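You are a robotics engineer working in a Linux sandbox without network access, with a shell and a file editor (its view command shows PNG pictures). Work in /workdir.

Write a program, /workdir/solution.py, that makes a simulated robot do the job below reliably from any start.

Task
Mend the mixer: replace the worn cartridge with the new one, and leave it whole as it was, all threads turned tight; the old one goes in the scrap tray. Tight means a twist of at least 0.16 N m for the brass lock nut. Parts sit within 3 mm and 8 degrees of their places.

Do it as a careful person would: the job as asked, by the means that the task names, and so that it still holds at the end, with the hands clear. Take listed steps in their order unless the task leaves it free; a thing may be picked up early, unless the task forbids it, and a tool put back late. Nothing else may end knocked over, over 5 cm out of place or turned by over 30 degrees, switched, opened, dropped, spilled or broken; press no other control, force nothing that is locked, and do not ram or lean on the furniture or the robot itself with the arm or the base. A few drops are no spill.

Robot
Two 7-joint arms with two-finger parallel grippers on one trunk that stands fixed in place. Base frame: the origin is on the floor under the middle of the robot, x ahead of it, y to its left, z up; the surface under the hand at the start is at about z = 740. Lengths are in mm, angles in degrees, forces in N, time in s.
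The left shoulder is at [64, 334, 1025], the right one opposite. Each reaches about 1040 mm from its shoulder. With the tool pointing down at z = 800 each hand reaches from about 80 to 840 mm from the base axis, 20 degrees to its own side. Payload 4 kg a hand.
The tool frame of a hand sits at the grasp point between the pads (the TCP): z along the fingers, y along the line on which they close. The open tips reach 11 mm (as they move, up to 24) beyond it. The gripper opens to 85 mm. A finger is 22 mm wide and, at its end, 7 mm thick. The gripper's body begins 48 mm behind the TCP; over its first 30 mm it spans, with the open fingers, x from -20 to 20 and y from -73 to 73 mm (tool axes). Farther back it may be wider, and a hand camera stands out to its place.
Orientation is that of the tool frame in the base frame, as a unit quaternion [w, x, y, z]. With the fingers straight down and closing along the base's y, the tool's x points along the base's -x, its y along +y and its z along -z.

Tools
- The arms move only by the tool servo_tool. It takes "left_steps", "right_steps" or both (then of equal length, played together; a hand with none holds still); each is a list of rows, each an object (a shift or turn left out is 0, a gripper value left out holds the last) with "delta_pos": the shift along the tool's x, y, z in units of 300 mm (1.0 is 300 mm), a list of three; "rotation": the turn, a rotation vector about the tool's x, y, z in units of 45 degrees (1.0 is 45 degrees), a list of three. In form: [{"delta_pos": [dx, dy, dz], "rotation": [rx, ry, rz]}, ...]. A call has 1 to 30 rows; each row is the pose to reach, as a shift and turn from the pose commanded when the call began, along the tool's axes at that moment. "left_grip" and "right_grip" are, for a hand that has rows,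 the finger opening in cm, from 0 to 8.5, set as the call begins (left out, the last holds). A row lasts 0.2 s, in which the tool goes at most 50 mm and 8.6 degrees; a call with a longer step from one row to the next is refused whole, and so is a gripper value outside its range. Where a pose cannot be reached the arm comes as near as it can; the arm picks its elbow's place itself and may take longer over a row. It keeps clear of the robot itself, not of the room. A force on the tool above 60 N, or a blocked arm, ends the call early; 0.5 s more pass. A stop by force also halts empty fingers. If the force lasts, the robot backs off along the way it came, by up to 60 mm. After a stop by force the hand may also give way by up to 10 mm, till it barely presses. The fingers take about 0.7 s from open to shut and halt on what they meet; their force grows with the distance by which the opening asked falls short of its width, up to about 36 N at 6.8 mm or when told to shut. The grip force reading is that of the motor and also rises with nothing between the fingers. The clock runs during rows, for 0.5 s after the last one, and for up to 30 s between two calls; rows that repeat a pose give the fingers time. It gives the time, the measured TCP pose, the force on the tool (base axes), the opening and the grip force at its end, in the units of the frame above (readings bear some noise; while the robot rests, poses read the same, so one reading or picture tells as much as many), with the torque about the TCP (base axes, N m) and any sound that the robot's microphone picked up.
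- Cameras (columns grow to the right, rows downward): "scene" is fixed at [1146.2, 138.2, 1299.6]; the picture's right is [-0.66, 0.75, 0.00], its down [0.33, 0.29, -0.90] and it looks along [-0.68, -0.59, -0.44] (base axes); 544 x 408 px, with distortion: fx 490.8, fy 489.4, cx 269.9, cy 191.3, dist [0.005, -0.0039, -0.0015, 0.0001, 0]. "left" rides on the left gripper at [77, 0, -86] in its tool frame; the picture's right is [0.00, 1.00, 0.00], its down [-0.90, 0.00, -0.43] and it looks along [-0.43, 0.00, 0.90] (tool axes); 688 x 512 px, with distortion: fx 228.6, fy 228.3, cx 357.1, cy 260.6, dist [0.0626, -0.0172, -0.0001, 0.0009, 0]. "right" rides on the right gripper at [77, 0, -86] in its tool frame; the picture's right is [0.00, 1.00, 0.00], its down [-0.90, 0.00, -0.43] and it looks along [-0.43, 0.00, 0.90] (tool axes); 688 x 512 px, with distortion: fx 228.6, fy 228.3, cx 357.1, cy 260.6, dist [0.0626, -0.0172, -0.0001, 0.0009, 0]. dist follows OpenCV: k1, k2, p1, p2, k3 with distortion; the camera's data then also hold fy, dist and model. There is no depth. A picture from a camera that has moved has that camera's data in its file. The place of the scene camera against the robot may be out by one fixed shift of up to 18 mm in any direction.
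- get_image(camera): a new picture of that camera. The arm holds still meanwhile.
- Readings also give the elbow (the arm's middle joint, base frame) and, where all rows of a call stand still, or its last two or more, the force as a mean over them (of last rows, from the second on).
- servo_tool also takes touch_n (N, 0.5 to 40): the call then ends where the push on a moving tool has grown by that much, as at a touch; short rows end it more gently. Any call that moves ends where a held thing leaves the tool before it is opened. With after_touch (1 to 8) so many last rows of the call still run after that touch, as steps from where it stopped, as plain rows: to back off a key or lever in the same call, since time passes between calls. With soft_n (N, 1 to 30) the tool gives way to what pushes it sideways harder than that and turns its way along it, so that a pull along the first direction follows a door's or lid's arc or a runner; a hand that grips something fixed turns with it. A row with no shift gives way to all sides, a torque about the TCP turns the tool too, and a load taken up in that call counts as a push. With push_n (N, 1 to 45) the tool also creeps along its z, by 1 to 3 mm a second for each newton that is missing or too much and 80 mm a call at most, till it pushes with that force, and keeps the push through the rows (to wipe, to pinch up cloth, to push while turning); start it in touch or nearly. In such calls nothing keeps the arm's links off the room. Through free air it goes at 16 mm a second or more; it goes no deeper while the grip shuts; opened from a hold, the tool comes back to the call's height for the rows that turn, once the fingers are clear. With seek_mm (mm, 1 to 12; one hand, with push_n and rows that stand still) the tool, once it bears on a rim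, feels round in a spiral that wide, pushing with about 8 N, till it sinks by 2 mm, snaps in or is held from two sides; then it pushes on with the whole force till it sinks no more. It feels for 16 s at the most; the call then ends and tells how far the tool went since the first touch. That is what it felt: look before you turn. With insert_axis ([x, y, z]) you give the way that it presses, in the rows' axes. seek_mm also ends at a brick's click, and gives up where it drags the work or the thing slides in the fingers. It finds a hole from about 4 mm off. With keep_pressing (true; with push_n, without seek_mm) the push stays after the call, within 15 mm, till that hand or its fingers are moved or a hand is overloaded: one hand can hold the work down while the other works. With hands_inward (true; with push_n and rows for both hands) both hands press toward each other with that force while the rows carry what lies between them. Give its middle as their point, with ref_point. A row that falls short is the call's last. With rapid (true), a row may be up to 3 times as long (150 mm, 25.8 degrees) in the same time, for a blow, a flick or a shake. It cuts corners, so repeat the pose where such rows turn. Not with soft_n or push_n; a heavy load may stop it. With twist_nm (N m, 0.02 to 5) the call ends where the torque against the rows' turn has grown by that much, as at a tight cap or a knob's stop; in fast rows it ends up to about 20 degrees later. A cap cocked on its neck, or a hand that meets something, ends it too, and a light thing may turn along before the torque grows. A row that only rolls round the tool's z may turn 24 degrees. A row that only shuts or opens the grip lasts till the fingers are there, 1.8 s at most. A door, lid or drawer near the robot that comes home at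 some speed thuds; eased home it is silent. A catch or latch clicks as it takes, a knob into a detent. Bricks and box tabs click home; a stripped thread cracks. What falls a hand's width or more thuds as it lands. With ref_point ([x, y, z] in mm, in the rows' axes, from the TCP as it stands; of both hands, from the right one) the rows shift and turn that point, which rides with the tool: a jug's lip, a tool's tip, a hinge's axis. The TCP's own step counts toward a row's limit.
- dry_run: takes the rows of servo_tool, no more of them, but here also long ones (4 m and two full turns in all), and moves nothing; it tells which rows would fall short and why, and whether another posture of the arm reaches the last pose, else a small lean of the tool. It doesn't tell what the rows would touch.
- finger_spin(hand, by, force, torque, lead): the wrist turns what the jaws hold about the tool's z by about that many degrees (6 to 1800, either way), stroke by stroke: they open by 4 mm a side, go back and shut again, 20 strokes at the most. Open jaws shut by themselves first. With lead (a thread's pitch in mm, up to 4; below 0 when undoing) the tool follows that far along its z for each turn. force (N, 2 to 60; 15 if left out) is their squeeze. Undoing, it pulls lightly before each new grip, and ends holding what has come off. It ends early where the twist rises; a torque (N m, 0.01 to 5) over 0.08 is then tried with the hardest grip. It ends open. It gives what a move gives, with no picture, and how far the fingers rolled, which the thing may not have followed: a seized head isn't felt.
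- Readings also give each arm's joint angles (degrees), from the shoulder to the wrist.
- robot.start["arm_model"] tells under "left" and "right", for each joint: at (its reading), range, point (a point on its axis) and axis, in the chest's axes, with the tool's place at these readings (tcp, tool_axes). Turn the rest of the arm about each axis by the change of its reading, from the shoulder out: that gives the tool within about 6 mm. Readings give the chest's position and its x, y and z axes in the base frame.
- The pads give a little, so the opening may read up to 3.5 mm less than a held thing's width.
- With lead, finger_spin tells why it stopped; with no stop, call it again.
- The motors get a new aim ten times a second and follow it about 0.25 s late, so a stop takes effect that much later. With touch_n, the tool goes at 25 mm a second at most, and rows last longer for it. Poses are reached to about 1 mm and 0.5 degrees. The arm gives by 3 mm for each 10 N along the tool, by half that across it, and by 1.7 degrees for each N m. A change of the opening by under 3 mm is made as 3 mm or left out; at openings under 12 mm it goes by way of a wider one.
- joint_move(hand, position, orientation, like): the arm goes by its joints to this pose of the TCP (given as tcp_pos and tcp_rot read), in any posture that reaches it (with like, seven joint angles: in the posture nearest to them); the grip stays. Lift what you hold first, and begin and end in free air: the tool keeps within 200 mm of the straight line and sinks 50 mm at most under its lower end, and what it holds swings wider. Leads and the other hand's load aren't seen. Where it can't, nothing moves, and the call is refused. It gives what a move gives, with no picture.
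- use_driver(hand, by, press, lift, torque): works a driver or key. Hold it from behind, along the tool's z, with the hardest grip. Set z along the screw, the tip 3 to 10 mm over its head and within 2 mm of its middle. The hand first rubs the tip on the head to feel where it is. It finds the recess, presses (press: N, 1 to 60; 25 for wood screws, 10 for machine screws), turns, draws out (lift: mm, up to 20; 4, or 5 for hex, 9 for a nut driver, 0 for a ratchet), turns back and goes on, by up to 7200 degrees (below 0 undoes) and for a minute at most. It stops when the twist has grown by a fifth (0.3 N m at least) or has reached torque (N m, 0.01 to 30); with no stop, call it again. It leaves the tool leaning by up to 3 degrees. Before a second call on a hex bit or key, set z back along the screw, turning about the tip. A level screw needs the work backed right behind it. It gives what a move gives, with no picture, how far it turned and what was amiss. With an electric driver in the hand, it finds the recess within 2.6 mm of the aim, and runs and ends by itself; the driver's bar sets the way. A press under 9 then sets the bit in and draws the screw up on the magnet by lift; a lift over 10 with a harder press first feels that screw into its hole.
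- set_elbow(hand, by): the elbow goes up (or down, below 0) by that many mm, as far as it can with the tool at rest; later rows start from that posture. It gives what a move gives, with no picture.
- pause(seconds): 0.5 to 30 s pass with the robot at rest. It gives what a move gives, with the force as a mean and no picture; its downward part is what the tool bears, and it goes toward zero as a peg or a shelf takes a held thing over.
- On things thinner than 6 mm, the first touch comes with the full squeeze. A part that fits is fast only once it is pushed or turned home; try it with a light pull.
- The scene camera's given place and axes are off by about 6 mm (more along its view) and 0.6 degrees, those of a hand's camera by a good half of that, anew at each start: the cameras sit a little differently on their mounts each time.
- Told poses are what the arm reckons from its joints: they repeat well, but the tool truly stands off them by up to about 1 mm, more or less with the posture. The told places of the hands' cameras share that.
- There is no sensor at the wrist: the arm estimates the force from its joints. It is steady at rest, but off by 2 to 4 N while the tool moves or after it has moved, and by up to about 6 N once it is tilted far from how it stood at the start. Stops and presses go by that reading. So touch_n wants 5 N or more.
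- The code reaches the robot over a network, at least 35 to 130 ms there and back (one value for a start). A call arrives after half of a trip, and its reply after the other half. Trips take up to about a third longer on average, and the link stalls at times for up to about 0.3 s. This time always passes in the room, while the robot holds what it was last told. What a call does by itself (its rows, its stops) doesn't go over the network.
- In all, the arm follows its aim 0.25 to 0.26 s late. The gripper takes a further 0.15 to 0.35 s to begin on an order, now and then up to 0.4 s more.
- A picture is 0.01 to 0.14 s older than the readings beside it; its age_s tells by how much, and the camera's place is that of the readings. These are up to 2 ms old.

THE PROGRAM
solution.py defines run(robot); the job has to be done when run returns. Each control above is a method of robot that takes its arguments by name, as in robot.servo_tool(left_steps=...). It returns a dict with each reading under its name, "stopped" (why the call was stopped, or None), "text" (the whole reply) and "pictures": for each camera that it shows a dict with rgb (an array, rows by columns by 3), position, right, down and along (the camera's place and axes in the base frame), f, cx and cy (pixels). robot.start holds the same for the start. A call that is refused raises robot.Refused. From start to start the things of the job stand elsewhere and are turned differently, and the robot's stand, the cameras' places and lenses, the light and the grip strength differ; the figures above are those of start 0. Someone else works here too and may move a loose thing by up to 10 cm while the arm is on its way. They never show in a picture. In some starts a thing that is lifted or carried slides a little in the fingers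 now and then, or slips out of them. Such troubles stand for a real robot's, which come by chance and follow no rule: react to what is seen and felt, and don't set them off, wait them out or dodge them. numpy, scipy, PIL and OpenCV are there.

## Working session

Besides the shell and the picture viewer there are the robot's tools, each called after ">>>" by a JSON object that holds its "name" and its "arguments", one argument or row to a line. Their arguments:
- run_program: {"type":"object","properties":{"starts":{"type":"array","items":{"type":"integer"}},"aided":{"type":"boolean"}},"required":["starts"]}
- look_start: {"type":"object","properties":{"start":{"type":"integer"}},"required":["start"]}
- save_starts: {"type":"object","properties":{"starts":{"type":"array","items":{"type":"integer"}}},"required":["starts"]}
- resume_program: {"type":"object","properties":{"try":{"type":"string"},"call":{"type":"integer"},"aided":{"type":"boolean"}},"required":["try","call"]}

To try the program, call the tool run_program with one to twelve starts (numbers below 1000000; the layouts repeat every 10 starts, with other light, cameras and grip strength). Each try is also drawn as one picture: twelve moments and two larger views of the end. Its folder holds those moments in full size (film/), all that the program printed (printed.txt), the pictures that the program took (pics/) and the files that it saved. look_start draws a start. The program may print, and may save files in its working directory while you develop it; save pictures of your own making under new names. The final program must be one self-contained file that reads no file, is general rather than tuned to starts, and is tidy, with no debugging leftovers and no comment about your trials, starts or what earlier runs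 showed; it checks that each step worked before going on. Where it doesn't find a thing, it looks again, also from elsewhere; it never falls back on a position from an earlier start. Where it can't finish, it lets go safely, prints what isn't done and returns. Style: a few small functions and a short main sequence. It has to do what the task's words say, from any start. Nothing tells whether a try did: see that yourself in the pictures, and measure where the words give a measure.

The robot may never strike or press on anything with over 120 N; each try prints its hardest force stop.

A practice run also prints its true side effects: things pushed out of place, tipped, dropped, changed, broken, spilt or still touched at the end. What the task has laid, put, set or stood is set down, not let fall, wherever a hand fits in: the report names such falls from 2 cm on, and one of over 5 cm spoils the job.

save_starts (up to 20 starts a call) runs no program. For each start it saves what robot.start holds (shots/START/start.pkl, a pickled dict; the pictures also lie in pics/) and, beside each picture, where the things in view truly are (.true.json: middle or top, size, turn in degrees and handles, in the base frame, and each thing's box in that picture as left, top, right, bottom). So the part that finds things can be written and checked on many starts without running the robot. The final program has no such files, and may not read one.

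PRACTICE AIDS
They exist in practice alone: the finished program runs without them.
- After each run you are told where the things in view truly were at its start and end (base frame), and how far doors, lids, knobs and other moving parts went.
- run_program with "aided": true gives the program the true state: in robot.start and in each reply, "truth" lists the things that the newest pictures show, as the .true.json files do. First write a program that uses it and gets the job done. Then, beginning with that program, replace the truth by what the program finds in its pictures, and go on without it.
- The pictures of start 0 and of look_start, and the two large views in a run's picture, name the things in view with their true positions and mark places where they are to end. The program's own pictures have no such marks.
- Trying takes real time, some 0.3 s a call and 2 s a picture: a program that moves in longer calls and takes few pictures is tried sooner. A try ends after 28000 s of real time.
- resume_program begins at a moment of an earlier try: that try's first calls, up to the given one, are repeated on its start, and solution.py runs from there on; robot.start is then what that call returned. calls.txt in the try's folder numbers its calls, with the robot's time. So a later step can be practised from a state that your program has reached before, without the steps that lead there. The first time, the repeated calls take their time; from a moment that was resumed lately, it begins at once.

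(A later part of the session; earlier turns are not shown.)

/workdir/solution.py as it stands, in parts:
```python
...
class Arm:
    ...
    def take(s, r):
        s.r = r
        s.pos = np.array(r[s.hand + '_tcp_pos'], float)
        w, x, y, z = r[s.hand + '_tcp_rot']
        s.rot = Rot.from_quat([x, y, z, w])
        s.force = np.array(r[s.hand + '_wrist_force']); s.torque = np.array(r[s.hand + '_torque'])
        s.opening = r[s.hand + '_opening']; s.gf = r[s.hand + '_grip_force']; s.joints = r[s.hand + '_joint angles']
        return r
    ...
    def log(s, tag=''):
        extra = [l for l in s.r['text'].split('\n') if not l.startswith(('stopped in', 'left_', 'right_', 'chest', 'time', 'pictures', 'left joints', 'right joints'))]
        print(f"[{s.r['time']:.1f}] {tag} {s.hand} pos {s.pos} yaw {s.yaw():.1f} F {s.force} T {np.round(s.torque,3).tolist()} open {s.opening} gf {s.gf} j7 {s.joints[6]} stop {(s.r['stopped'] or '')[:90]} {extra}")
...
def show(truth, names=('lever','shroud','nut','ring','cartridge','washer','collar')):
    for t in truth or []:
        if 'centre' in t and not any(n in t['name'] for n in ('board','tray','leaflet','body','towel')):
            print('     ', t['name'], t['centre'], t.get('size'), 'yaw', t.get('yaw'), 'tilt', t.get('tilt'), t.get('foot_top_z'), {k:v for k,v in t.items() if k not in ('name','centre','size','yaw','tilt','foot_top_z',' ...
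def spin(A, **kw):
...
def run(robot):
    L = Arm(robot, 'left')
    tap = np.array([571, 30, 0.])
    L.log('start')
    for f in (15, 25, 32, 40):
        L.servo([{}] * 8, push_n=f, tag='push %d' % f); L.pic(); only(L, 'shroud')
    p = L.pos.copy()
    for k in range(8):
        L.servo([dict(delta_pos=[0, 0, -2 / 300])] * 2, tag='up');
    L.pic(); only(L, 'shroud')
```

```bash
cd /workdir; df -h . | tail -1; du -sh runs; cat > dev/aided.py <<'EOF'
import numpy as np, cv2, pickle
from collections import namedtuple
from scipy.spatial.transform import Rotation as Rot
np.set_printoptions(precision=1, suppress=True, linewidth=160)

Part = namedtuple('Part', 'name width height hold seat')
LEVER = Part('tap lever', 42, 25, 26, 151)
SHROUD = Part('chrome shroud', 53, 48, 40, 102)
NUT = Part('brass lock nut', 48, 42, 38, 103)
RING = Part('thrust ring', 35, 9, 25, 132)
WORN = Part('worn cartridge', 35, 91, 67, 76)
NEW = Part('new cartridge', 35, 91, 67, 76)
BOARD = 751.

class Stuck(Exception): pass
def down(yaw): return Rot.from_euler('z', yaw, degrees=True) * Rot.from_quat([0, 1, 0, 0])
def wrap(a): return (a + 180) % 360 - 180
def unit(a): return np.array([np.cos(np.radians(a)), np.sin(np.radians(a))])
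def heading(v): return np.degrees(np.arctan2(v[1], v[0]))
TRUTH = {}; COUNT = [0]
def note(r):
    for t in r.get('truth') or []:
        if 'centre' in t and 'size' in t:
            old = TRUTH.get(t['name'])
            if old is None or np.abs(np.subtract(old['centre'], t['centre'])).max() > 1.5 or abs(old['tilt'] - t['tilt']) > 1:
                print('        TRUE', t['name'], t['centre'], 'yaw', t['yaw'], 'tilt', t['tilt'], t['foot_top_z'])
            TRUTH[t['name']] = t
def where(name):
    t = TRUTH[name]; c = np.array(t['centre'][:2])
    return c + 38 * unit(t['yaw']) if name == 'tap lever' else c

class Arm:
    def __init__(s, robot, hand):
        s.robot, s.hand, s.side = robot, hand, 1 if hand == 'left' else -1
        s.shoulder = np.array([62., 333. * s.side])
        s.read(robot.start); s.aim, s.aim_yaw = s.pos, s.yaw; s.aim_rot = s.rot
    def read(s, r, tag=''):
        s.r = r; g = lambda k: r[s.hand + '_' + k]
        s.pos = np.array(g('tcp_pos')); s.rot = Rot.from_quat(np.roll(g('tcp_rot'), -1))
        s.yaw = heading(s.rot.apply([-1, 0, 0])); s.opening = g('opening'); s.wrist = g('joint angles')[6]
        extra = [l[:140] for l in r['text'].split('\n') if not l.startswith(('stopped in', 'left_', 'right_', 'chest', 'time', 'pictures', 'left joints', 'right joints'))]
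        print(f"[{r['time']:.1f}] {tag} {s.hand[0]} {s.pos} yaw {s.yaw:.1f} F {np.array(g('wrist_force'))} open {s.opening} gf {g('grip_force')} j4 {g('joint angles')[3]} j7 {s.wrist} {'STOP ' + r['stopped'][:100] if r['stopped'] else ''} {extra or ''}")
        return r
    def azimuth(s, xy): return heading(np.asarray(xy[:2]) - s.shoulder)
    def reaches(s, xy, z): return np.hypot(np.linalg.norm(xy[:2] - s.shoulder), z + 309 - 1025) < 724
    def servo(s, rows, grip=None, tag='', **kw):
        kw[s.hand + '_steps'] = rows
        if grip is not None: kw[s.hand + '_grip'] = grip / 10
        return s.read(s.robot.servo_tool(**kw), tag)
    def move(s, xy=None, z=None, yaw=None, grip=None, step=45, rest=0, tag='move', **kw):
        goal = np.append(s.aim[:2] if xy is None else xy, s.aim[2] if z is None else z)
        yaw = s.aim_yaw if yaw is None else yaw
        for _ in range(6):
            rough = (yaw - s.azimuth(goal)) % 360 - (180 - s.side * s.wrist) + wrap(s.azimuth(goal) - s.azimuth(s.aim))
            turn = rough + wrap(yaw - s.aim_yaw - rough)
            if abs(wrap(yaw - s.aim_yaw)) < 3: turn = wrap(yaw - s.aim_yaw)
            dist = np.linalg.norm(goal - s.aim)
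            n = int(max(1, np.ceil(dist / step), np.ceil(abs(turn) / 8)))
            m = min(n, 30 - rest, max(1, int(170 / max(abs(turn) / n, 1e-6))))
            path = [(s.aim + (goal - s.aim) * k / n, s.aim_yaw + turn * k / n) for k in range(1, m + 1)]
            back = s.aim_rot.inv()
            rows = [dict(delta_pos=(back.apply(p - s.aim) / 300).tolist(), rotation=((back * down(a)).as_rotvec(degrees=True) / 45).tolist()) for p, a in path]
            r = s.servo(rows + rows[-1:] * rest, grip, tag, **kw)
            p, a = path[-1]
            trust = 1 if r['stopped'] or np.linalg.norm(s.pos - p) > 2.5 else 0.3
            s.aim = p + trust * (s.pos - p); s.aim_yaw = a + trust * wrap(s.yaw - a)
            s.aim_rot = down(a) * Rot.from_rotvec(trust * (down(a).inv() * s.rot).as_rotvec())
            if m == n or r['stopped']: break
        return r
    def sync(s): s.aim, s.aim_yaw, s.aim_rot = s.pos, s.yaw, s.rot
    def grip(s, mm): s.servo([{}], mm, 'grip'); return s.opening
    def look(s, tag):
        r = s.robot.get_image(camera=s.hand); p = r['pictures'][s.hand]
        COUNT[0] += 1; name = 'v%03d_%s' % (COUNT[0], tag.replace(' ', '_'))
        cv2.imwrite(name + '.png', p['rgb'][:, :, ::-1])
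        note(r)
        pickle.dump(dict({k: v for k, v in p.items() if k != 'rgb'}, tcp=s.pos, q=s.rot.as_quat(), hand=s.hand, opening=s.opening, truth=dict(TRUTH), seen=[t['name'] for t in r['truth']]), open(name + '.pkl', 'wb'))
        print('      look', name)
    def spin(s, **kw):
        r = s.read(s.robot.finger_spin(hand=s.hand, **kw), 'spin'); s.sync(); return r
    def top(s, xy): return min(1000, 716 + np.sqrt(max(0, 726 ** 2 - np.sum((xy - s.shoulder) ** 2))))

class Job:
    def __init__(j, robot):
        note(robot.start)
        j.arms = [Arm(robot, 'left'), Arm(robot, 'right')]
        j.tap = where('chrome shroud'); j.dir = TRUTH['tap lever']['yaw'] + 180
        need = [(j.tap, 965)]
        def cost(a): return (not a.reaches(j.tap, 975), sum(not a.reaches(where(n), 890) for n in ('scrap tray', 'new cartridge') if n in TRUTH), np.linalg.norm(j.tap - a.shoulder))
        j.main, j.helper = sorted(j.arms, key=cost)
        j.yaw = j.dir; j.spots = {}
    def rest(j, a):
        a.move(a.shoulder + [280, 120 * a.side], 1110, a.side * 80, 85)
    def free_spot(j, arms, lever=False):
        best = None
        for u in range(-340, 400, 10):
            for v in range(-60, 151, 10):
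                p = j.tap + u * unit(j.dir) + v * unit(j.dir + 90)
                if not all(a.reaches(p, 930) for a in arms): continue
                pts = [p] + ([p + 50 * unit(j.dir), p + 85 * unit(j.dir)] if lever else [])
                d = [np.hypot(u - np.clip(u, 0, 170), v) - 115, max(abs(u) - 95, abs(v) - 65) - 45]
                for q in pts:
                    d += [np.linalg.norm(q - where('scrap tray')) - 135, np.linalg.norm(q - where('new cartridge')) - 110] + [np.linalg.norm(q - o) - 80 for o in j.spots.values()]
                if min(d) < 0: continue
                c = np.hypot(u, v)
                if best is None or c < best[0]: best = c, p
        if best is None: raise Stuck('no spot')
        return best[1]
    def travel(j, a, xy, z, yaw, grip=None, hang=24):
        safe = 751 + 177 + 6 + hang
        a.move(z=min(max(a.aim[2], safe), a.top(a.aim[:2])), step=30)
        a.move(xy, min(max(z, safe), a.top(xy)), yaw, grip, step=35)
        a.move(z=z, step=35)
    def held(j, a, part, tag):
        a.look(part.name + '_' + tag)
        t = TRUTH[part.name]
        off = a.rot.inv().apply(np.append(where(part.name), t['foot_top_z'][0]) - a.pos)
        print('   HELD', part.name, tag, off, 'tilt', t['tilt'], 'opening', a.opening)
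        if abs(a.opening - part.width) > 4: raise Stuck('lost ' + part.name)
        return off
    def take_off(j, part):
        a = j.main
        j.travel(a, j.tap, 955, j.yaw, part.width + 20); a.look(part.name + '_mounted')
        a.move(z=BOARD + part.seat + part.hold, step=12, rest=1)
        if part is NUT:
            a.spin(by=-1500, lead=-2, force=20)
            for k in range(5):
                if 'come off' in a.r['text']: break
                print('   rolled', [l for l in a.r['text'].split('\n') if 'rolled' in l])
                a.spin(by=-700, lead=-2, force=20)
            a.look('nut_off')
        else:
            a.grip(0); a.look(part.name + '_gripped')
        a.move(j.tap, z=max(BOARD + 173 + part.hold if part is not WORN else 945, 950), step=8)
        j.held(a, part, 'lifted')
    def set_down(j, a, part, xy, yaw, floor=BOARD):
        j.travel(a, xy, floor + part.hold + 35, yaw, hang=part.hold - 8)
        j.held(a, part, 'over_spot')
        if a.move(z=floor + part.hold - 8, step=4, touch_n=6)['stopped'] is None: raise Stuck('no touch')
        a.grip(part.width + 20)
        a.move(z=floor + part.height + 45, step=25); a.look(part.name + '_left')
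        j.spots[part.name] = xy
    def pick(j, a, part, yaw):
        for k in range(4):
            xy = where(part.name)
            j.travel(a, xy, BOARD + part.height + 45, yaw, part.width + 22); a.look(part.name + '_over')
            if np.linalg.norm(where(part.name) - xy) > 3: print('   MOVED', part.name); continue
            a.move(z=BOARD + part.hold, step=5, touch_n=10); a.look(part.name + '_between')
            if np.linalg.norm(where(part.name) - xy) > 3: print('   MOVED LATE', part.name); continue
            a.grip(0); a.move(z=a.aim[2] + 30, step=10); j.held(a, part, 'picked'); j.spots.pop(part.name, None)
            return
        raise Stuck('pick')
    def put_on(j, part):
        a = j.main
        j.travel(a, j.tap, max(BOARD + 173 + part.hold if part is not NEW else 950, 950), j.yaw, hang=part.hold - 8 if part is not NEW else 16)
        off = j.held(a, part, 'over_tap')
        a.move(j.tap - (a.rot.apply(off))[:2], rest=1)
        r = a.move(z=BOARD + part.seat + part.hold - 6, step=4, touch_n=7)
        a.look(part.name + '_seated')
        print('   SEAT', part.name, a.pos[2] - off[2] - BOARD - part.seat)
        if part is NUT:
            for k in range(4):
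                if a.spin(by=1800, lead=2, force=20, torque=0.3)['stopped']: break
            a.spin(by=90, lead=2, force=20, torque=0.3)
        else: a.grip(part.width + 20)
        a.move(j.tap, z=955, step=20)
        if part is SHROUD:
            a.move(yaw=j.yaw, grip=28); a.move(z=932, step=15); a.move(z=915, step=3, touch_n=6)
            a.servo([{}] * 10, push_n=32, tag='press'); a.look('pressed'); a.sync()
            a.move(z=965, step=20); a.move(z=955, grip=70)
        a.move(yaw=j.yaw); a.look(part.name + '_on')
    def clear_yaw(j, a, xy):
        for yaw in (j.dir, j.dir + 180):
            cam = xy - 77 * unit(yaw)
            if np.linalg.norm(cam - j.tap) > 70 and 25 < (yaw - a.azimuth(xy)) % 360 < 335: return yaw
        return j.dir + 90

def run(robot):
    j = Job(robot); a = j.main; h = j.helper
    print('main', a.hand)
    try:
        j.rest(h)
        a.move(j.tap + 60 * unit(j.dir + 90), 1040 if a.top(j.tap) > 999 else a.top(j.tap + 60 * unit(j.dir + 90)), j.dir + 90, 85); a.look('survey')
        j.travel(a, j.tap, min(1000, a.top(j.tap)), j.yaw); a.look('cal')
        for dy, du, dv, z in ((0, 0, 0, 950), (90, 0, 0, 950), (180, 0, 0, 950), (180, 0, 50, 975), (90, 0, 50, 975), (0, 60, 30, 975)):
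            a.move(j.tap + du * unit(j.dir) + dv * unit(j.dir + 90), z, j.yaw + dy); a.look('cal')
        a.move(j.tap, 962, j.yaw, grip=0); a.move(z=940, step=3, touch_n=6, tag='TOUCH lever'); a.look('touch'); a.move(z=962)
        for part in (LEVER, SHROUD, NUT, RING):
            if part is SHROUD:
                j.travel(a, j.tap, 955, j.yaw, 28); a.move(z=932, step=15); a.move(z=915, step=3, touch_n=6, tag='TOUCH shroud'); a.move(z=955)
            j.take_off(part)
            xy = j.free_spot([a], part is LEVER)
            j.set_down(a, part, xy, j.yaw if part is LEVER else j.clear_yaw(a, xy))
            if part is LEVER: j.spots['arm1'] = xy + 45 * unit(j.dir); j.spots['arm2'] = xy + 80 * unit(j.dir)
        j.take_off(WORN)
        b = a
        if not a.reaches(where('scrap tray'), 870):
            xy = j.free_spot([a, h]); j.set_down(a, WORN, xy, j.clear_yaw(a, xy)); a.move(z=min(980, a.top(xy))); j.rest(a); b = h
            j.pick(b, WORN, j.clear_yaw(b, xy))
        for k in range(3):
            xy = where('scrap tray'); yaw = j.clear_yaw(b, xy)
            j.travel(b, xy, 870, yaw, hang=50); b.look('tray')
            if np.linalg.norm(where('scrap tray') - xy) < 5: break
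            print('   MOVED tray')
        j.held(b, WORN, 'tray')
        b.move(z=810, step=4, touch_n=6); b.grip(55); b.move(z=min(885, b.top(xy)), step=25); b.look('tray_left')
        if not a.reaches(where('new cartridge'), 885):
            if b is a: a.move(z=min(980, a.top(xy))); j.rest(a)
            b = h; j.pick(h, NEW, j.clear_yaw(h, where('new cartridge')))
            xy = j.free_spot([a, h]); j.set_down(h, NEW, xy, j.clear_yaw(h, xy))
        if b is h: h.move(z=min(980, h.top(h.aim[:2]))); j.rest(h)
        for part in (NEW, RING, NUT, SHROUD, LEVER):
            j.pick(a, part, j.yaw if part is LEVER else j.clear_yaw(a, where(part.name)))
            j.put_on(part)
        print('DONE')
    except Stuck as e:
        print('STUCK', e)
        for b in j.arms:
            if b.pos[2] < 1050:
                b.move(z=b.top(b.aim[:2])); b.look('stuck')
        r = robot.get_image(camera='scene'); note(r)
EOF
cp dev/aided.py solution.py
```

```text
/dev/vda        252G  1.7G   80G   3% /
264M	runs
```

>>> {"name": "run_program", "arguments": {
  "starts": [0,8],
  "aided": true
}}

```text
start 0: the program ran to its end; ended at 505 s after 80 calls; force stops 0; side effects: none; picture: runs/014_start0/film.png
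truly, at the start (base frame, mm): new cartridge middle [477.0, -357.0, 796.0], turned -7.0 degrees; tap lever middle [699.0, -320.0, 913.0], turned -135.0 degrees; chrome shroud middle [672.0, -347.0, 877.0], turned -135.0 degrees; scrap tray top [465.0, -513.0, 755.0], turned 30.0 degrees; scrap tray middle [465.0, -513.0, 763.0], turned -150.0 degrees
truly, at the end (base frame, mm): new cartridge middle [477.0, -357.0, 796.0], turned -7.0 degrees; thrust ring middle [673.0, -347.0, 887.0], turned -131.0 degrees; tap lever middle [614.0, -235.0, 763.0], turned -136.0 degrees; brass lock nut middle [672.0, -347.0, 883.0], turned -17.0 degrees; chrome shroud middle [594.0, -466.0, 775.0], turned -135.0 degrees; worn cartridge middle [673.0, -347.0, 872.0], turned -131.0 degrees; scrap tray top [465.0, -514.0, 755.0], turned 30.0 degrees; mixer tap body middle [696.0, -320.0, 809.0], turned -131.0 degrees; blue work board middle [662.0, -294.0, 745.0], turned -135.0 degrees; mixer leaflet middle [859.0, -600.0, 873.0], turned -151.0 degrees; scrap tray middle [465.0, -514.0, 763.0], turned -150.0 degrees
f 0.0 j4 83.1 j7 -103.0  
[73.5] move r [ 594.5 -466.9  844.2] yaw 45.0 F [-0.2  0.   1.3] open 72.7 gf 0.1 j4 80.8 j7 -104.4  
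        TRUE chrome shroud [594.0, -466.0, 775.0] yaw -135.0 tilt 0 [751.0, 799.0]
      look v019_chrome_shroud_left
[75.0] move r [ 594.9 -467.   957.8] yaw 45.0 F [-0.5 -0.1  0. ] open 72.7 gf 0.1 j4 71.3 j7 -107.5  
[76.6] move r [ 672.  -347.   957.8] yaw 45.0 F [-1.2 -0.1  2.3] open 67.7 gf 0.2 j4 53.9 j7 -122.3  
[77.3] move r [ 672.2 -347.7  955.2] yaw 45.1 F [-0.9 -0.3  2.6] open 67.7 gf 0.0 j4 54.4 j7 -122.1  
      look v020_brass_lock_nut_mounted
[79.4] move r [ 672.  -347.6  892. ] yaw 45.0 F [-0.3 -0.8  2.3] open 67.7 gf 0.1 j4 61.2 j7 -120.6  
[152.9] spin r [ 673.4 -347.9  896.6] yaw -4.5 F [ 0.3 -0.2  1.4] open 70.9 gf 0.0 j4 59.7 j7 159.5  ['fingers rolled: -851.0', 'strokes: 6']
   rolled ['fingers rolled: -851.0']
[225.0] spin r [ 672.  -347.8  901. ] yaw -24.7 F [-1.4  0.7  3.2] open 71.3 gf 0.1 j4 60.0 j7 142.0  ['fingers rolled: -700.0', 'strokes: 5']
   rolled ['fingers rolled: -700.0']
[286.4] spin r [ 672.9 -347.5  904.2] yaw -114.9 F [ 0.2 -0.3  1.5] open 70.9 gf 0.0 j4 60.2 j7 61.1 STOP it turns too hard, or the strokes slip, at about 0.79 N m ['fingers rolled: -230.0', 'strokes: 6', 'stopped: it turns too hard, or the strokes slip, at about 0.79 N m']
   rolled ['fingers rolled: -230.0']
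[360.6] spin r [ 672.4 -347.7  909.9] yaw -31.1 F [-1.4 -0.5  0.2] open 71.3 gf 0.1 j4 58.8 j7 136.8  ['fingers rolled: -447.0', 'strokes: 7']
   rolled ['fingers rolled: -447.0']
[425.8] spin r [ 673.4 -348.1  916.2] yaw -5.6 F [-1.  -0.8  2.6] open 70.6 gf 0.0 j4 56.5 j7 160.7  ['fingers rolled: -571.0', 'strokes: 5']
   rolled ['fingers rolled: -571.0']
[502.1] spin r [ 672.5 -347.8  918.8] yaw 117.7 F [-0.1  1.3  1.3] open 69.8 gf 0.0 j4 57.7 j7 -53.6  ['fingers rolled: -305.0', 'strokes: 7']
        TRUE thrust ring [673.0, -347.0, 887.0] yaw -131.0 tilt 0 [883.0, 892.0]
        TRUE brass lock nut [672.0, -347.0, 883.0] yaw -17.0 tilt 0 [862.0, 904.0]
        TRUE mixer tap body [696.0, -320.0, 809.0] yaw -131.0 tilt 0 [751.0, 867.0]
      look v021_nut_off
[503.9] move r [ 671.6 -347.3  962.7] yaw 117.7 F [-0.6 -0.2  0.5] open 69.8 gf 0.0 j4 53.3 j7 -54.4  
      look v022_brass_lock_nut_lifted
   HELD brass lock nut lifted [ -0.4  -0.6 100.7] tilt 0 opening 69.8
STUCK lost brass lock nut
[505.0] move r [ 672.1 -346.8 1000.3] yaw 117.7 F [ 0.8 -1.5  1.4] open 69.8 gf 0.1 j4 47.5 j7 -54.9  
      look v023_stuck

start 8: the program ran to its end; ended at 537 s after 81 calls; force stops 0; side effects: none; picture: runs/014_start8/film.png
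truly, at the start (base frame, mm): new cartridge middle [682.0, 38.0, 796.0], turned -96.0 degrees; tap lever middle [721.0, 218.0, 913.0], turned -90.0 degrees; chrome shroud middle [721.0, 180.0, 877.0], turned -90.0 degrees; scrap tray top [605.0, -96.0, 755.0], turned 129.0 degrees; scrap tray middle [605.0, -96.0, 763.0], turned -51.0 degrees
truly, at the end (base frame, mm): new cartridge middle [682.0, 38.0, 796.0], turned -96.0 degrees; thrust ring middle [721.0, 182.0, 887.0], turned -86.0 degrees; tap lever middle [612.0, 176.0, 763.0], turned -90.0 degrees; brass lock nut middle [721.0, 181.0, 883.0], turned -54.0 degrees; chrome shroud middle [601.0, 300.0, 775.0], turned -90.0 degrees; worn cartridge middle [721.0, 181.0, 872.0], turned -86.0 degrees; scrap tray top [605.0, -96.0, 755.0], turned 129.0 degrees; mixer tap body middle [719.0, 218.0, 809.0], turned -86.0 degrees; blue work board middle [676.0, 210.0, 745.0], turned -90.0 degrees; mixer leaflet middle [941.0, 181.0, 873.0], turned -89.0 degrees; scrap tray middle [605.0, -96.0, 763.0], turned -51.0 degrees
j4 86.1 j7 114.0 STOP stopped in row 11 (left hand): the force on the tool changed by as much as was asked; the commanded  
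[78.2] grip l [601.3 300.4 791.4] yaw 90.0 F [-2.1  0.9  0.4] open 73.5 gf 0.1 j4 86.1 j7 114.0  
[79.4] move l [601.8 300.2 844.4] yaw 90.0 F [-0.6  2.2  0.1] open 73.5 gf 0.0 j4 83.1 j7 111.1  
        TRUE chrome shroud [601.0, 300.0, 775.0] yaw -90.0 tilt 0 [751.0, 799.0]
      look v019_chrome_shroud_left
[81.0] move l [601.5 300.5 958.3] yaw 90.0 F [-0.6  0.8 -0.5] open 73.5 gf 0.2 j4 74.3 j7 106.8  
[82.7] move l [720.9 179.7 956.9] yaw 90.0 F [-0.7  2.8  0.7] open 68.9 gf 0.1 j4 24.6 j7 85.0  
[83.5] move l [721.3 180.  954.4] yaw 90.0 F [-0.3  3.   0.1] open 68.9 gf 0.1 j4 25.4 j7 85.3  
      look v020_brass_lock_nut_mounted
[85.6] move l [721.2 179.9 891.8] yaw 90.0 F [-1.4  1.7 -0.7] open 68.9 gf 0.2 j4 35.9 j7 88.8  
[158.4] spin l [720.6 179.7 896.9] yaw -19.6 F [-0.6  2.7 -0.1] open 70.8 gf 0.0 j4 37.4 j7 -161.2  ['fingers rolled: -791.0', 'strokes: 6']
   rolled ['fingers rolled: -791.0']
[231.5] spin l [721.1 180.  901.1] yaw -39.6 F [-1.1  2.1  0.7] open 70.8 gf 0.2 j4 33.4 j7 -145.7  ['fingers rolled: -700.0', 'strokes: 5']
   rolled ['fingers rolled: -700.0']
[306.2] spin l [721.5 180.1 906.5] yaw -60.0 F [-0.3  2.2  1.4] open 70.8 gf 0.0 j4 33.3 j7 -126.9  ['fingers rolled: -700.0', 'strokes: 5']
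   rolled ['fingers rolled: -700.0']
[396.1] spin l [721.1 180.  910.5] yaw -141.7 F [-1.7  2.2  0.1] open 70.8 gf 0.2 j4 32.1 j7 -48.9  ['fingers rolled: -460.0', 'strokes: 9']
   rolled ['fingers rolled: -460.0']
[463.9] spin l [721.9 180.1 912.2] yaw 150.8 F [-1.2  1.6 -0.5] open 70.8 gf 0.1 j4 30.2 j7 16.0  ['fingers rolled: -294.0', 'strokes: 8']
   rolled ['fingers rolled: -294.0']
[534.1] spin l [721.3 181.5 916.3] yaw 91.5 F [-1.5  2.6  1.2] open 71.2 gf 0.1 j4 29.4 j7 73.2  ['fingers rolled: -423.0', 'strokes: 7']
        TRUE thrust ring [721.0, 182.0, 887.0] yaw -86.0 tilt 0 [883.0, 892.0]
        TRUE brass lock nut [721.0, 181.0, 883.0] yaw -54.0 tilt 0 [862.0, 904.0]
        TRUE mixer tap body [719.0, 218.0, 809.0] yaw -86.0 tilt 0 [751.0, 867.0]
      look v021_nut_off
[536.1] move l [721.4 179.7 961.7] yaw 91.5 F [0.7 1.6 1.1] open 71.2 gf 0.0 j4 21.4 j7 73.7  
      look v022_brass_lock_nut_lifted
   HELD brass lock nut lifted [-1.7 -0.1 99.7] tilt 0 opening 71.2
STUCK lost brass lock nut
[537.1] move l [720.9 179.2 978.8] yaw 91.5 F [0.1 2.3 0.2] open 71.2 gf 0.0 j4 16.1 j7 74.2  
      look v023_stuck
```

```bash
cd /workdir; grep -n "79.4 s" runs/014_start0/calls.txt; head -60 runs/014_start0/printed.txt | cut -c1-170; sed '/^def run(robot)/,$d' dev/aided.py > dev/aided_lib.py; cat > dev/e11.py <<'EOF'
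def roll(a, by, rise=0., grip=None, tag='roll', rest=0, step=24, **kw):
    n = int(np.ceil(abs(by) / step))
    rows = [dict(delta_pos=[0, 0, -rise * k / n / 300], rotation=[0, 0, -by * k / n / 45]) for k in range(1, n + 1)]
    r = a.servo(rows + rows[-1:] * rest, grip, tag, **kw); print('      T', r[a.hand + '_torque']); a.sync(); return r
def nut(a):
    r = a.robot.get_image(camera=a.hand)
    for t in r['truth']:
        if t['name'] in ('brass lock nut', 'mixer tap body'): print('        ', t['name'], t['centre'], t['yaw'], t['tilt'], t['foot_top_z'])
def run(robot):
    a = Arm(robot, 'right')
    for k in range(5):
        a.grip(0); roll(a, 280, 1.55); nut(a)
        a.grip(58); roll(a, -280)
    a.grip(0)
    for k in range(6):
        roll(a, 30, 0.2, rest=1); nut(a)
        z = a.pos[2]
        r = a.move(z=z + 10, step=2, touch_n=8, tag='pull'); nut(a)
        if not r['stopped']: break
        a.move(z=z)
EOF
cat dev/aided_lib.py dev/e11.py > solution.py
```

```text
68:68 79.4 s servo_tool
        TRUE new cartridge [477.0, -357.0, 796.0] yaw -7.0 tilt 0 [751.0, 842.0]
        TRUE tap lever [699.0, -320.0, 913.0] yaw -135.0 tilt 3 [897.0, 928.0]
        TRUE chrome shroud [672.0, -347.0, 877.0] yaw -135.0 tilt 0 [853.0, 901.0]
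        TRUE scrap tray [465.0, -513.0, 763.0] yaw -150.0 tilt 0 [751.0, 776.0]
[0.0]  l [ 456.1  -60.  1159.9] yaw 0.0 F [0. 0. 0.] open 85.3 gf 0.0 j4 29.3 j7 135.5  
[0.0]  r [ 379.4 -499.3 1153. ] yaw -0.1 F [0. 0. 0.] open 85.3 gf 0.0 j4 80.9 j7 -147.3  
main right
[3.9] move l [ 342.3  453.  1110.1] yaw 79.9 F [ 0.3  0.  -2.1] open 85.3 gf 0.1 j4 96.1 j7 123.0  
[7.8] move r [ 629.6 -303.6 1040. ] yaw 135.0 F [-0.1  0.2  1.9] open 85.3 gf 0.1 j4 54.2 j7 -45.7  
        TRUE mixer tap body [699.0, -321.0, 809.0] yaw -135.0 tilt 0 [751.0, 867.0]
        TRUE blue work board [662.0, -294.0, 745.0] yaw -135.0 tilt 0 [740.0, 751.0]
        TRUE mixer leaflet [859.0, -600.0, 873.0] yaw -151.0 tilt 0 [740.0, 1005.0]
      look v001_survey
[8.9] move r [ 628.9 -304.3  999.8] yaw 135.0 F [-0.9 -0.4  2.3] open 85.3 gf 0.1 j4 60.6 j7 -45.5  
[11.9] move r [ 671.8 -347.1  999.1] yaw 44.9 F [-1.   0.5  1.5] open 85.3 gf 0.0 j4 47.8 j7 -124.7  
[12.7] move r [ 672.  -346.8  999.6] yaw 44.9 F [-1.3  0.8  1.2] open 85.3 gf 0.1 j4 47.8 j7 -124.8  
      look v002_cal
[13.7] move r [ 672.1 -347.2  950.3] yaw 44.9 F [-0.2 -0.4  2.6] open 85.3 gf 0.1 j4 54.8 j7 -123.6  
      look v003_cal
[16.9] move r [ 672.4 -347.1  950.7] yaw 135.1 F [0.4 0.6 1.7] open 85.3 gf 0.0 j4 54.2 j7 -41.3  
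      look v004_cal
[20.0] move r [ 671.7 -347.2  949.5] yaw -134.7 F [-1.1 -0.2  2.1] open 85.3 gf 0.0 j4 54.4 j7 41.2  
      look v005_cal
[21.1] move r [ 636.3 -311.6  974.3] yaw -135.0 F [-0.9  1.2  1.2] open 85.3 gf 0.1 j4 61.8 j7 37.0  
      look v006_cal
[24.2] move r [ 636.7 -311.   975.4] yaw 135.0 F [-1.   0.1  1.6] open 85.3 gf 0.0 j4 62.1 j7 -44.1  
      look v007_cal
[27.3] move r [ 693.7 -282.7  975. ] yaw 45.1 F [-1.1  0.3  1.8] open 85.3 gf 0.1 j4 43.2 j7 -130.6  
      look v008_cal
[28.9] move r [ 671.7 -347.6  962.2] yaw 44.9 F [ 0.6 -0.3  1.5] open 0.0 gf 26.5 j4 53.4 j7 -123.3  
[30.8] TOUCH lever r [ 671.8 -347.7  951. ] yaw 44.9 F [-0.6  0.2  3.4] open 0.0 gf 26.7 j4 54.9 j7 -123.0 STOP stopped in row 7 (right hand): the force on the tool chang
        TRUE tap lever [700.0, -320.0, 914.0] yaw -135.0 tilt 0 [902.0, 927.0]
      look v009_touch
[31.7] move r [ 672.2 -347.   961.6] yaw 45.0 F [-0.9  0.1  0.4] open 0.0 gf 26.9 j4 53.9 j7 -123.4  
[32.5] move r [ 672.1 -347.3  961.7] yaw 44.9 F [-0.8 -0.1  0.9] open 0.0 gf 26.7 j4 53.9 j7 -123.4  
[33.8] move r [ 671.7 -346.7  957.7] yaw 44.9 F [-0.3  0.2  2.1] open 62.6 gf 0.0 j4 54.3 j7 -123.4  
[34.5] move r [ 671.7 -346.4  955.2] yaw 44.9 F [0.7 0.6 2.1] open 62.6 gf 0.0 j4 54.7 j7 -123.3  
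        TRUE tap lever [699.0, -320.0, 913.0] yaw -135.0 tilt 3 [897.0, 928.0]
      look v010_tap_lever_mounted
[36.0] move r [ 671.5 -346.6  928.1] yaw 44.9 F [-1.9 -0.6  2.7] open 62.6 gf 0.0 j4 57.9 j7 -122.7  
[37.7] grip r [ 671.6 -346.9  928.3] yaw 44.9 F [-1.5 -1.   2.9] open 42.1 gf 36.2 j4 57.9 j7 -122.7  
      look v011_tap_lever_gripped
[39.0] move r [ 672.1 -347.4  949.7] yaw 44.9 F [-0.6 -0.9 -0.2] open 42.1 gf 35.2 j4 55.2 j7 -123.2  
        TRUE tap lever [699.0, -320.0, 934.0] yaw -136.0 tilt 3 [918.0, 950.0]
        TRUE worn cartridge [672.0, -348.0, 872.0] yaw -135.0 tilt 0 [827.0, 918.0]
      look v012_tap_lever_lifted
   HELD tap lever lifted [-0.4  1.1 31.7] tilt 3 opening 42.1
[40.0] move r [ 671.9 -347.   952.2] yaw 44.9 F [-0.6 -0.1  0.3] open 42.1 gf 35.9 j4 55.1 j7 -123.2  
[41.4] move r [ 587.4 -263.1  953.1] yaw 44.8 F [-2.3 -0.8  1. ] open 42.1 gf 35.3 j4 77.1 j7 -130.3  
[42.9] move r [ 587.1 -261.8  812.5] yaw 44.8 F [-2.2  1.2  1.8] open 42.1 gf 35.4 j4 87.3 j7 -126.0  
        TRUE tap lever [614.0, -235.0, 797.0] yaw -136.0 tilt 3 [781.0, 812.0]
      look v013_tap_lever_over_spot
   HELD tap lever over_spot [ 0.   0.7 31.5] tilt 3 opening 42.1
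[45.8] move r [ 586.7 -262.3  777.4] yaw 44.8 F [-1.4 -0.2  2. ] open 42.1 gf 35.8 j4 88.1 j7 -124.5 STOP stopped in row 11 (right hand): the force on the tool changed by
[47.0] grip r [ 586.5 -262.3  777.6] yaw 44.8 F [-1.8  0.7  1.4] open 61.9 gf 0.1 j4 88.2 j7 -124.5  
[48.0] move r [ 586.1 -261.9  822. ] yaw 44.9 F [-0.2 -0.1  2.2] open 61.9 gf 0.1 j4 87.0 j7 -126.1  
        TRUE tap lever [614.0, -235.0, 763.0] yaw -136.0 tilt 0 [751.0, 776.0]
      look v014_tap_lever_left
[49.6] move r [ 585.8 -261.6  958.7] yaw 44.8 F [-0.5 -0.3  1.9] open 61.9 gf 0.0 j4 76.7 j7 -129.9  
[51.0] move r [ 672.1 -345.8  958.1] yaw 45.4 F [-1.1  0.7  1.3] open 28.1 gf 0.1 j4 53.5 j7 -122.5  
```

>>> {"name": "resume_program", "arguments": {
  "try": "014_start0",
  "call": 68,
  "aided": true
}}

```text
start 0: the program ran to its end; ended at 150 s after 35 calls; force stops 0; side effects: mixer nut is still touched; picture: runs/015_start0/film.png
truly, at the start (base frame, mm): new cartridge middle [477.0, -357.0, 796.0], turned -7.0 degrees; tap lever middle [699.0, -320.0, 913.0], turned -135.0 degrees; chrome shroud middle [672.0, -347.0, 877.0], turned -135.0 degrees; scrap tray top [465.0, -513.0, 755.0], turned 30.0 degrees; scrap tray middle [465.0, -513.0, 763.0], turned -150.0 degrees
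truly, at the end (base frame, mm): new cartridge middle [477.0, -357.0, 796.0], turned -7.0 degrees; thrust ring middle [672.0, -348.0, 887.0], turned -135.0 degrees; tap lever middle [614.0, -235.0, 763.0], turned -136.0 degrees; brass lock nut middle [672.0, -347.0, 894.0], turned -113.0 degrees; chrome shroud middle [594.0, -466.0, 775.0], turned -135.0 degrees; worn cartridge middle [672.0, -348.0, 872.0], turned -135.0 degrees; scrap tray top [465.0, -513.0, 755.0], turned 30.0 degrees; mixer tap body middle [699.0, -321.0, 809.0], turned -135.0 degrees; blue work board middle [662.0, -294.0, 745.0], turned -135.0 degrees; scrap tray middle [465.0, -513.0, 763.0], turned -150.0 degrees; mixer leaflet middle [859.0, -600.0, 873.0], turned -151.0 degrees
47.2 gf 35.5 j4 61.4 j7 -106.9  
[123.6] roll r [ 671.6 -347.4  898. ] yaw -34.8 F [-1.5 -1.2  0.3] open 46.8 gf 35.0 j4 58.8 j7 117.8  
      T [0.18, -0.34, 0.06]
         brass lock nut [672.0, -347.0, 882.0] -93.0 0 [861.0, 903.0]
         mixer tap body [699.0, -321.0, 809.0] -135.0 0 [751.0, 867.0]
[124.9] grip r [ 671.6 -347.4  898.1] yaw -34.9 F [-0.8 -1.1  0.2] open 58.3 gf 0.0 j4 58.8 j7 117.8  
[129.6] roll r [ 672.  -347.4  898.7] yaw 44.6 F [ 0.7 -0.1  0.9] open 58.3 gf 0.1 j4 61.5 j7 -105.8  
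      T [-0.04, 0.09, 0.04]
[131.5] grip r [ 672.3 -347.3  898.6] yaw 45.0 F [-0.1 -0.4  1.4] open 47.5 gf 35.8 j4 61.4 j7 -105.5  
[136.2] roll r [ 671.9 -347.7  899.9] yaw -35.1 F [-2.  -0.3  0.9] open 47.5 gf 35.5 j4 58.4 j7 118.3  
      T [0.12, -0.39, -0.09]
         brass lock nut [672.0, -347.0, 883.0] -173.0 0 [862.0, 904.0]
         mixer tap body [699.0, -321.0, 809.0] -135.0 0 [751.0, 867.0]
[137.4] grip r [ 672.  -347.7  900. ] yaw -35.0 F [-0.7 -0.1  0.4] open 58.0 gf 0.1 j4 58.4 j7 118.3  
[142.1] roll r [ 672.5 -347.5  900.3] yaw 44.8 F [0.4 0.  1.1] open 58.0 gf 0.0 j4 61.4 j7 -106.7  
      T [0.01, -0.07, 0.01]
[143.8] grip r [ 672.3 -347.5  900.1] yaw 44.9 F [0.1 0.3 1.9] open 47.2 gf 35.5 j4 61.4 j7 -106.7  
[144.9] roll r [ 672.5 -347.7  900.3] yaw 75.0 F [-0.3  0.6  0.9] open 47.2 gf 35.3 j4 60.7 j7 -85.4  
      T [-0.24, -0.16, 0.01]
         brass lock nut [672.0, -347.0, 883.0] -143.0 0 [862.0, 904.0]
         mixer tap body [699.0, -321.0, 809.0] -135.0 0 [751.0, 867.0]
[146.3] pull r [ 672.5 -347.8  900.3] yaw 75.0 F [-1.2  0.3  1. ] open 47.2 gf 35.4 j4 60.6 j7 -85.4 STOP stopped in row 4 (right hand): the force on the tool changed by as much as was asked; the commanded  
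         brass lock nut [672.0, -347.0, 883.0] -143.0 0 [862.0, 904.0]
         mixer tap body [699.0, -321.0, 809.0] -135.0 0 [751.0, 867.0]
[147.2] move r [ 672.6 -347.8  900.3] yaw 75.0 F [-0.6  0.1  1.1] open 47.2 gf 35.1 j4 60.6 j7 -85.4  
[148.4] roll r [ 672.3 -347.8  900.5] yaw 105.1 F [ 0.4 -0.5  1.9] open 47.2 gf 35.2 j4 60.3 j7 -65.3  
      T [-0.15, -0.28, -0.07]
         brass lock nut [672.0, -347.0, 883.0] -113.0 0 [862.0, 905.0]
         mixer tap body [699.0, -321.0, 809.0] -135.0 0 [751.0, 867.0]
[150.0] pull r [ 672.3 -347.9  910.5] yaw 105.0 F [-0.8  0.7 -0.9] open 47.2 gf 35.6 j4 59.1 j7 -65.4  
         brass lock nut [672.0, -347.0, 893.0] -113.0 0 [872.0, 915.0]
         mixer tap body [699.0, -321.0, 809.0] -135.0 0 [751.0, 867.0]
```

```bash
cd /workdir; cat runs/015*/printed.txt | cut -c1-150
```

```text
[79.4]  r [ 672.2 -347.5  892.1] yaw 45.0 F [-0.3 -0.8  2.3] open 67.7 gf 0.0 j4 61.2 j7 -120.6  
[81.3] grip r [ 672.4 -347.8  892.3] yaw 45.0 F [ 0.  -1.   2.4] open 47.5 gf 35.2 j4 61.3 j7 -120.6  
[86.3] roll r [ 671.8 -347.4  893.5] yaw -34.8 F [-0.1  0.1  0.5] open 47.5 gf 35.7 j4 58.8 j7 119.5  
      T [-0.01, -0.27, -0.02]
         brass lock nut [672.0, -347.0, 877.0] 145.0 0 [856.0, 898.0]
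         mixer tap body [699.0, -321.0, 809.0] -135.0 0 [751.0, 867.0]
[87.8] grip r [ 671.8 -347.4  893.5] yaw -34.9 F [-0.5 -0.7  0.5] open 58.0 gf 0.1 j4 58.8 j7 119.5  
[92.5] roll r [ 672.5 -347.6  893. ] yaw 44.9 F [-1.7 -0.1  1.5] open 58.0 gf 0.1 j4 61.9 j7 -106.5  
      T [0.03, -0.13, -0.02]
[94.3] grip r [ 672.4 -347.5  893.6] yaw 45.0 F [-2.3  0.5  4.6] open 46.8 gf 35.6 j4 61.7 j7 -106.6  
[99.2] roll r [ 671.9 -347.5  895.4] yaw -34.7 F [-1.2 -1.9  3.2] open 46.8 gf 35.4 j4 58.9 j7 120.8  
      T [0.18, -0.13, 0.09]
         brass lock nut [672.0, -347.0, 878.0] 66.0 0 [857.0, 899.0]
         mixer tap body [699.0, -321.0, 809.0] -135.0 0 [751.0, 867.0]
[100.4] grip r [ 671.9 -347.4  895.4] yaw -34.8 F [-0.7 -1.   2.8] open 58.3 gf 0.1 j4 58.9 j7 120.8  
[105.2] roll r [ 672.4 -348.3  894.8] yaw 44.8 F [ 0.3 -0.1  1.5] open 58.3 gf 0.0 j4 62.1 j7 -105.8  
      T [0.03, 0.14, 0.15]
[106.9] grip r [ 672.  -347.6  894.7] yaw 44.9 F [ 0.2 -0.8  2.1] open 47.5 gf 35.5 j4 61.9 j7 -105.9  
[111.5] roll r [ 671.8 -347.5  896.1] yaw -35.0 F [-0.6  1.7  1.8] open 47.5 gf 35.6 j4 58.5 j7 119.7  
      T [-0.18, -0.14, 0.0]
         brass lock nut [672.0, -347.0, 880.0] -14.0 0 [859.0, 901.0]
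         mixer tap body [699.0, -321.0, 809.0] -135.0 0 [751.0, 867.0]
[112.6] grip r [ 671.9 -347.6  896.3] yaw -35.0 F [-0.6  0.4  2.2] open 58.0 gf 0.0 j4 58.5 j7 119.7  
[117.2] roll r [ 672.5 -347.8  897.1] yaw 44.8 F [-0.5 -0.3  1.6] open 58.0 gf 0.0 j4 61.5 j7 -106.8  
      T [0.14, -0.31, 0.04]
[119.0] grip r [ 672.4 -347.7  896.7] yaw 44.8 F [-0.4 -0.3  2.3] open 47.2 gf 35.5 j4 61.4 j7 -106.9  
[123.6] roll r [ 671.6 -347.4  898. ] yaw -34.8 F [-1.5 -1.2  0.3] open 46.8 gf 35.0 j4 58.8 j7 117.8  
      T [0.18, -0.34, 0.06]
         brass lock nut [672.0, -347.0, 882.0] -93.0 0 [861.0, 903.0]
         mixer tap body [699.0, -321.0, 809.0] -135.0 0 [751.0, 867.0]
[124.9] grip r [ 671.6 -347.4  898.1] yaw -34.9 F [-0.8 -1.1  0.2] open 58.3 gf 0.0 j4 58.8 j7 117.8  
[129.6] roll r [ 672.  -347.4  898.7] yaw 44.6 F [ 0.7 -0.1  0.9] open 58.3 gf 0.1 j4 61.5 j7 -105.8  
      T [-0.04, 0.09, 0.04]
[131.5] grip r [ 672.3 -347.3  898.6] yaw 45.0 F [-0.1 -0.4  1.4] open 47.5 gf 35.8 j4 61.4 j7 -105.5  
[136.2] roll r [ 671.9 -347.7  899.9] yaw -35.1 F [-2.  -0.3  0.9] open 47.5 gf 35.5 j4 58.4 j7 118.3  
      T [0.12, -0.39, -0.09]
         brass lock nut [672.0, -347.0, 883.0] -173.0 0 [862.0, 904.0]
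         mixer tap body [699.0, -321.0, 809.0] -135.0 0 [751.0, 867.0]
[137.4] grip r [ 672.  -347.7  900. ] yaw -35.0 F [-0.7 -0.1  0.4] open 58.0 gf 0.1 j4 58.4 j7 118.3  
[142.1] roll r [ 672.5 -347.5  900.3] yaw 44.8 F [0.4 0.  1.1] open 58.0 gf 0.0 j4 61.4 j7 -106.7  
      T [0.01, -0.07, 0.01]
[143.8] grip r [ 672.3 -347.5  900.1] yaw 44.9 F [0.1 0.3 1.9] open 47.2 gf 35.5 j4 61.4 j7 -106.7  
[144.9] roll r [ 672.5 -347.7  900.3] yaw 75.0 F [-0.3  0.6  0.9] open 47.2 gf 35.3 j4 60.7 j7 -85.4  
      T [-0.24, -0.16, 0.01]
         brass lock nut [672.0, -347.0, 883.0] -143.0 0 [862.0, 904.0]
         mixer tap body [699.0, -321.0, 809.0] -135.0 0 [751.0, 867.0]
[146.3] pull r [ 672.5 -347.8  900.3] yaw 75.0 F [-1.2  0.3  1. ] open 47.2 gf 35.4 j4 60.6 j7 -85.4 STOP stopped in row 4 (right hand): the force on 
         brass lock nut [672.0, -347.0, 883.0] -143.0 0 [862.0, 904.0]
         mixer tap body [699.0, -321.0, 809.0] -135.0 0 [751.0, 867.0]
[147.2] move r [ 672.6 -347.8  900.3] yaw 75.0 F [-0.6  0.1  1.1] open 47.2 gf 35.1 j4 60.6 j7 -85.4  
[148.4] roll r [ 672.3 -347.8  900.5] yaw 105.1 F [ 0.4 -0.5  1.9] open 47.2 gf 35.2 j4 60.3 j7 -65.3  
      T [-0.15, -0.28, -0.07]
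         brass lock nut [672.0, -347.0, 883.0] -113.0 0 [862.0, 905.0]
         mixer tap body [699.0, -321.0, 809.0] -135.0 0 [751.0, 867.0]
[150.0] pull r [ 672.3 -347.9  910.5] yaw 105.0 F [-0.8  0.7 -0.9] open 47.2 gf 35.6 j4 59.1 j7 -65.4  
         brass lock nut [672.0, -347.0, 893.0] -113.0 0 [872.0, 915.0]
         mixer tap body [699.0, -321.0, 809.0] -135.0 0 [751.0, 867.0]
```

```bash
cd /workdir; python3 - <<'EOF'
s=open('dev/aided.py').read()
s=s.replace("""    def top(s, xy):""","""    def roll(s, by, rise=0., **kw):
        n = int(np.ceil(abs(by) / 24))
        rows = [dict(delta_pos=[0, 0, -rise * k / n / 300], rotation=[0, 0, -by * k / n / 45]) for k in range(1, n + 1)]
        r = s.servo(rows, None, 'roll', **kw)
        s.aim = s.aim + [0, 0, rise]; s.aim_yaw += by; s.aim_rot = s.aim_rot * Rot.from_euler('z', -by, degrees=True)
        if r['stopped']: s.sync()
        return r
    def rel(s): return (s.aim_yaw - s.azimuth(s.aim)) % 360
    def top(s, xy):""")
s=s.replace("""            a.spin(by=-1500, lead=-2, force=20)
            for k in range(5):
                if 'come off' in a.r['text']: break
                print('   rolled', [l for l in a.r['text'].split('\\n') if 'rolled' in l])
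                a.spin(by=-700, lead=-2, force=20)
""","""            for k in range(8):
                if k: a.grip(58)
                a.roll(32 - a.rel()); a.grip(0); a.roll(296 if k < 5 else 60, 1.64 if k < 5 else .3)
                if k >= 4 and not a.move(z=a.aim[2] + 10, step=2, touch_n=8, tag='pull')['stopped']: break
""")
s=s.replace("""            for k in range(4):
                if a.spin(by=1800""","""            for k in range(4):
                if k: a.grip(58); a.roll(328 - a.rel()); a.grip(0)
                a.roll(32 - a.rel(), -(a.rel() - 32) / 180, twist_nm=0.5)
            a.look('nut_run')
            for k in range(4):
                if a.spin(by=1800""")
s=s.replace("max(BOARD + 173 + part.hold if part is not NEW else 950, 950), j.yaw, hang","max(BOARD + 173 + part.hold if part is not NEW else 950, 950), j.yaw if part is not NUT else a.azimuth(j.tap) + 325, hang")
open('dev/aided.py','w').write(s)
EOF
cp dev/aided.py solution.py
```

```text
(no output)
```

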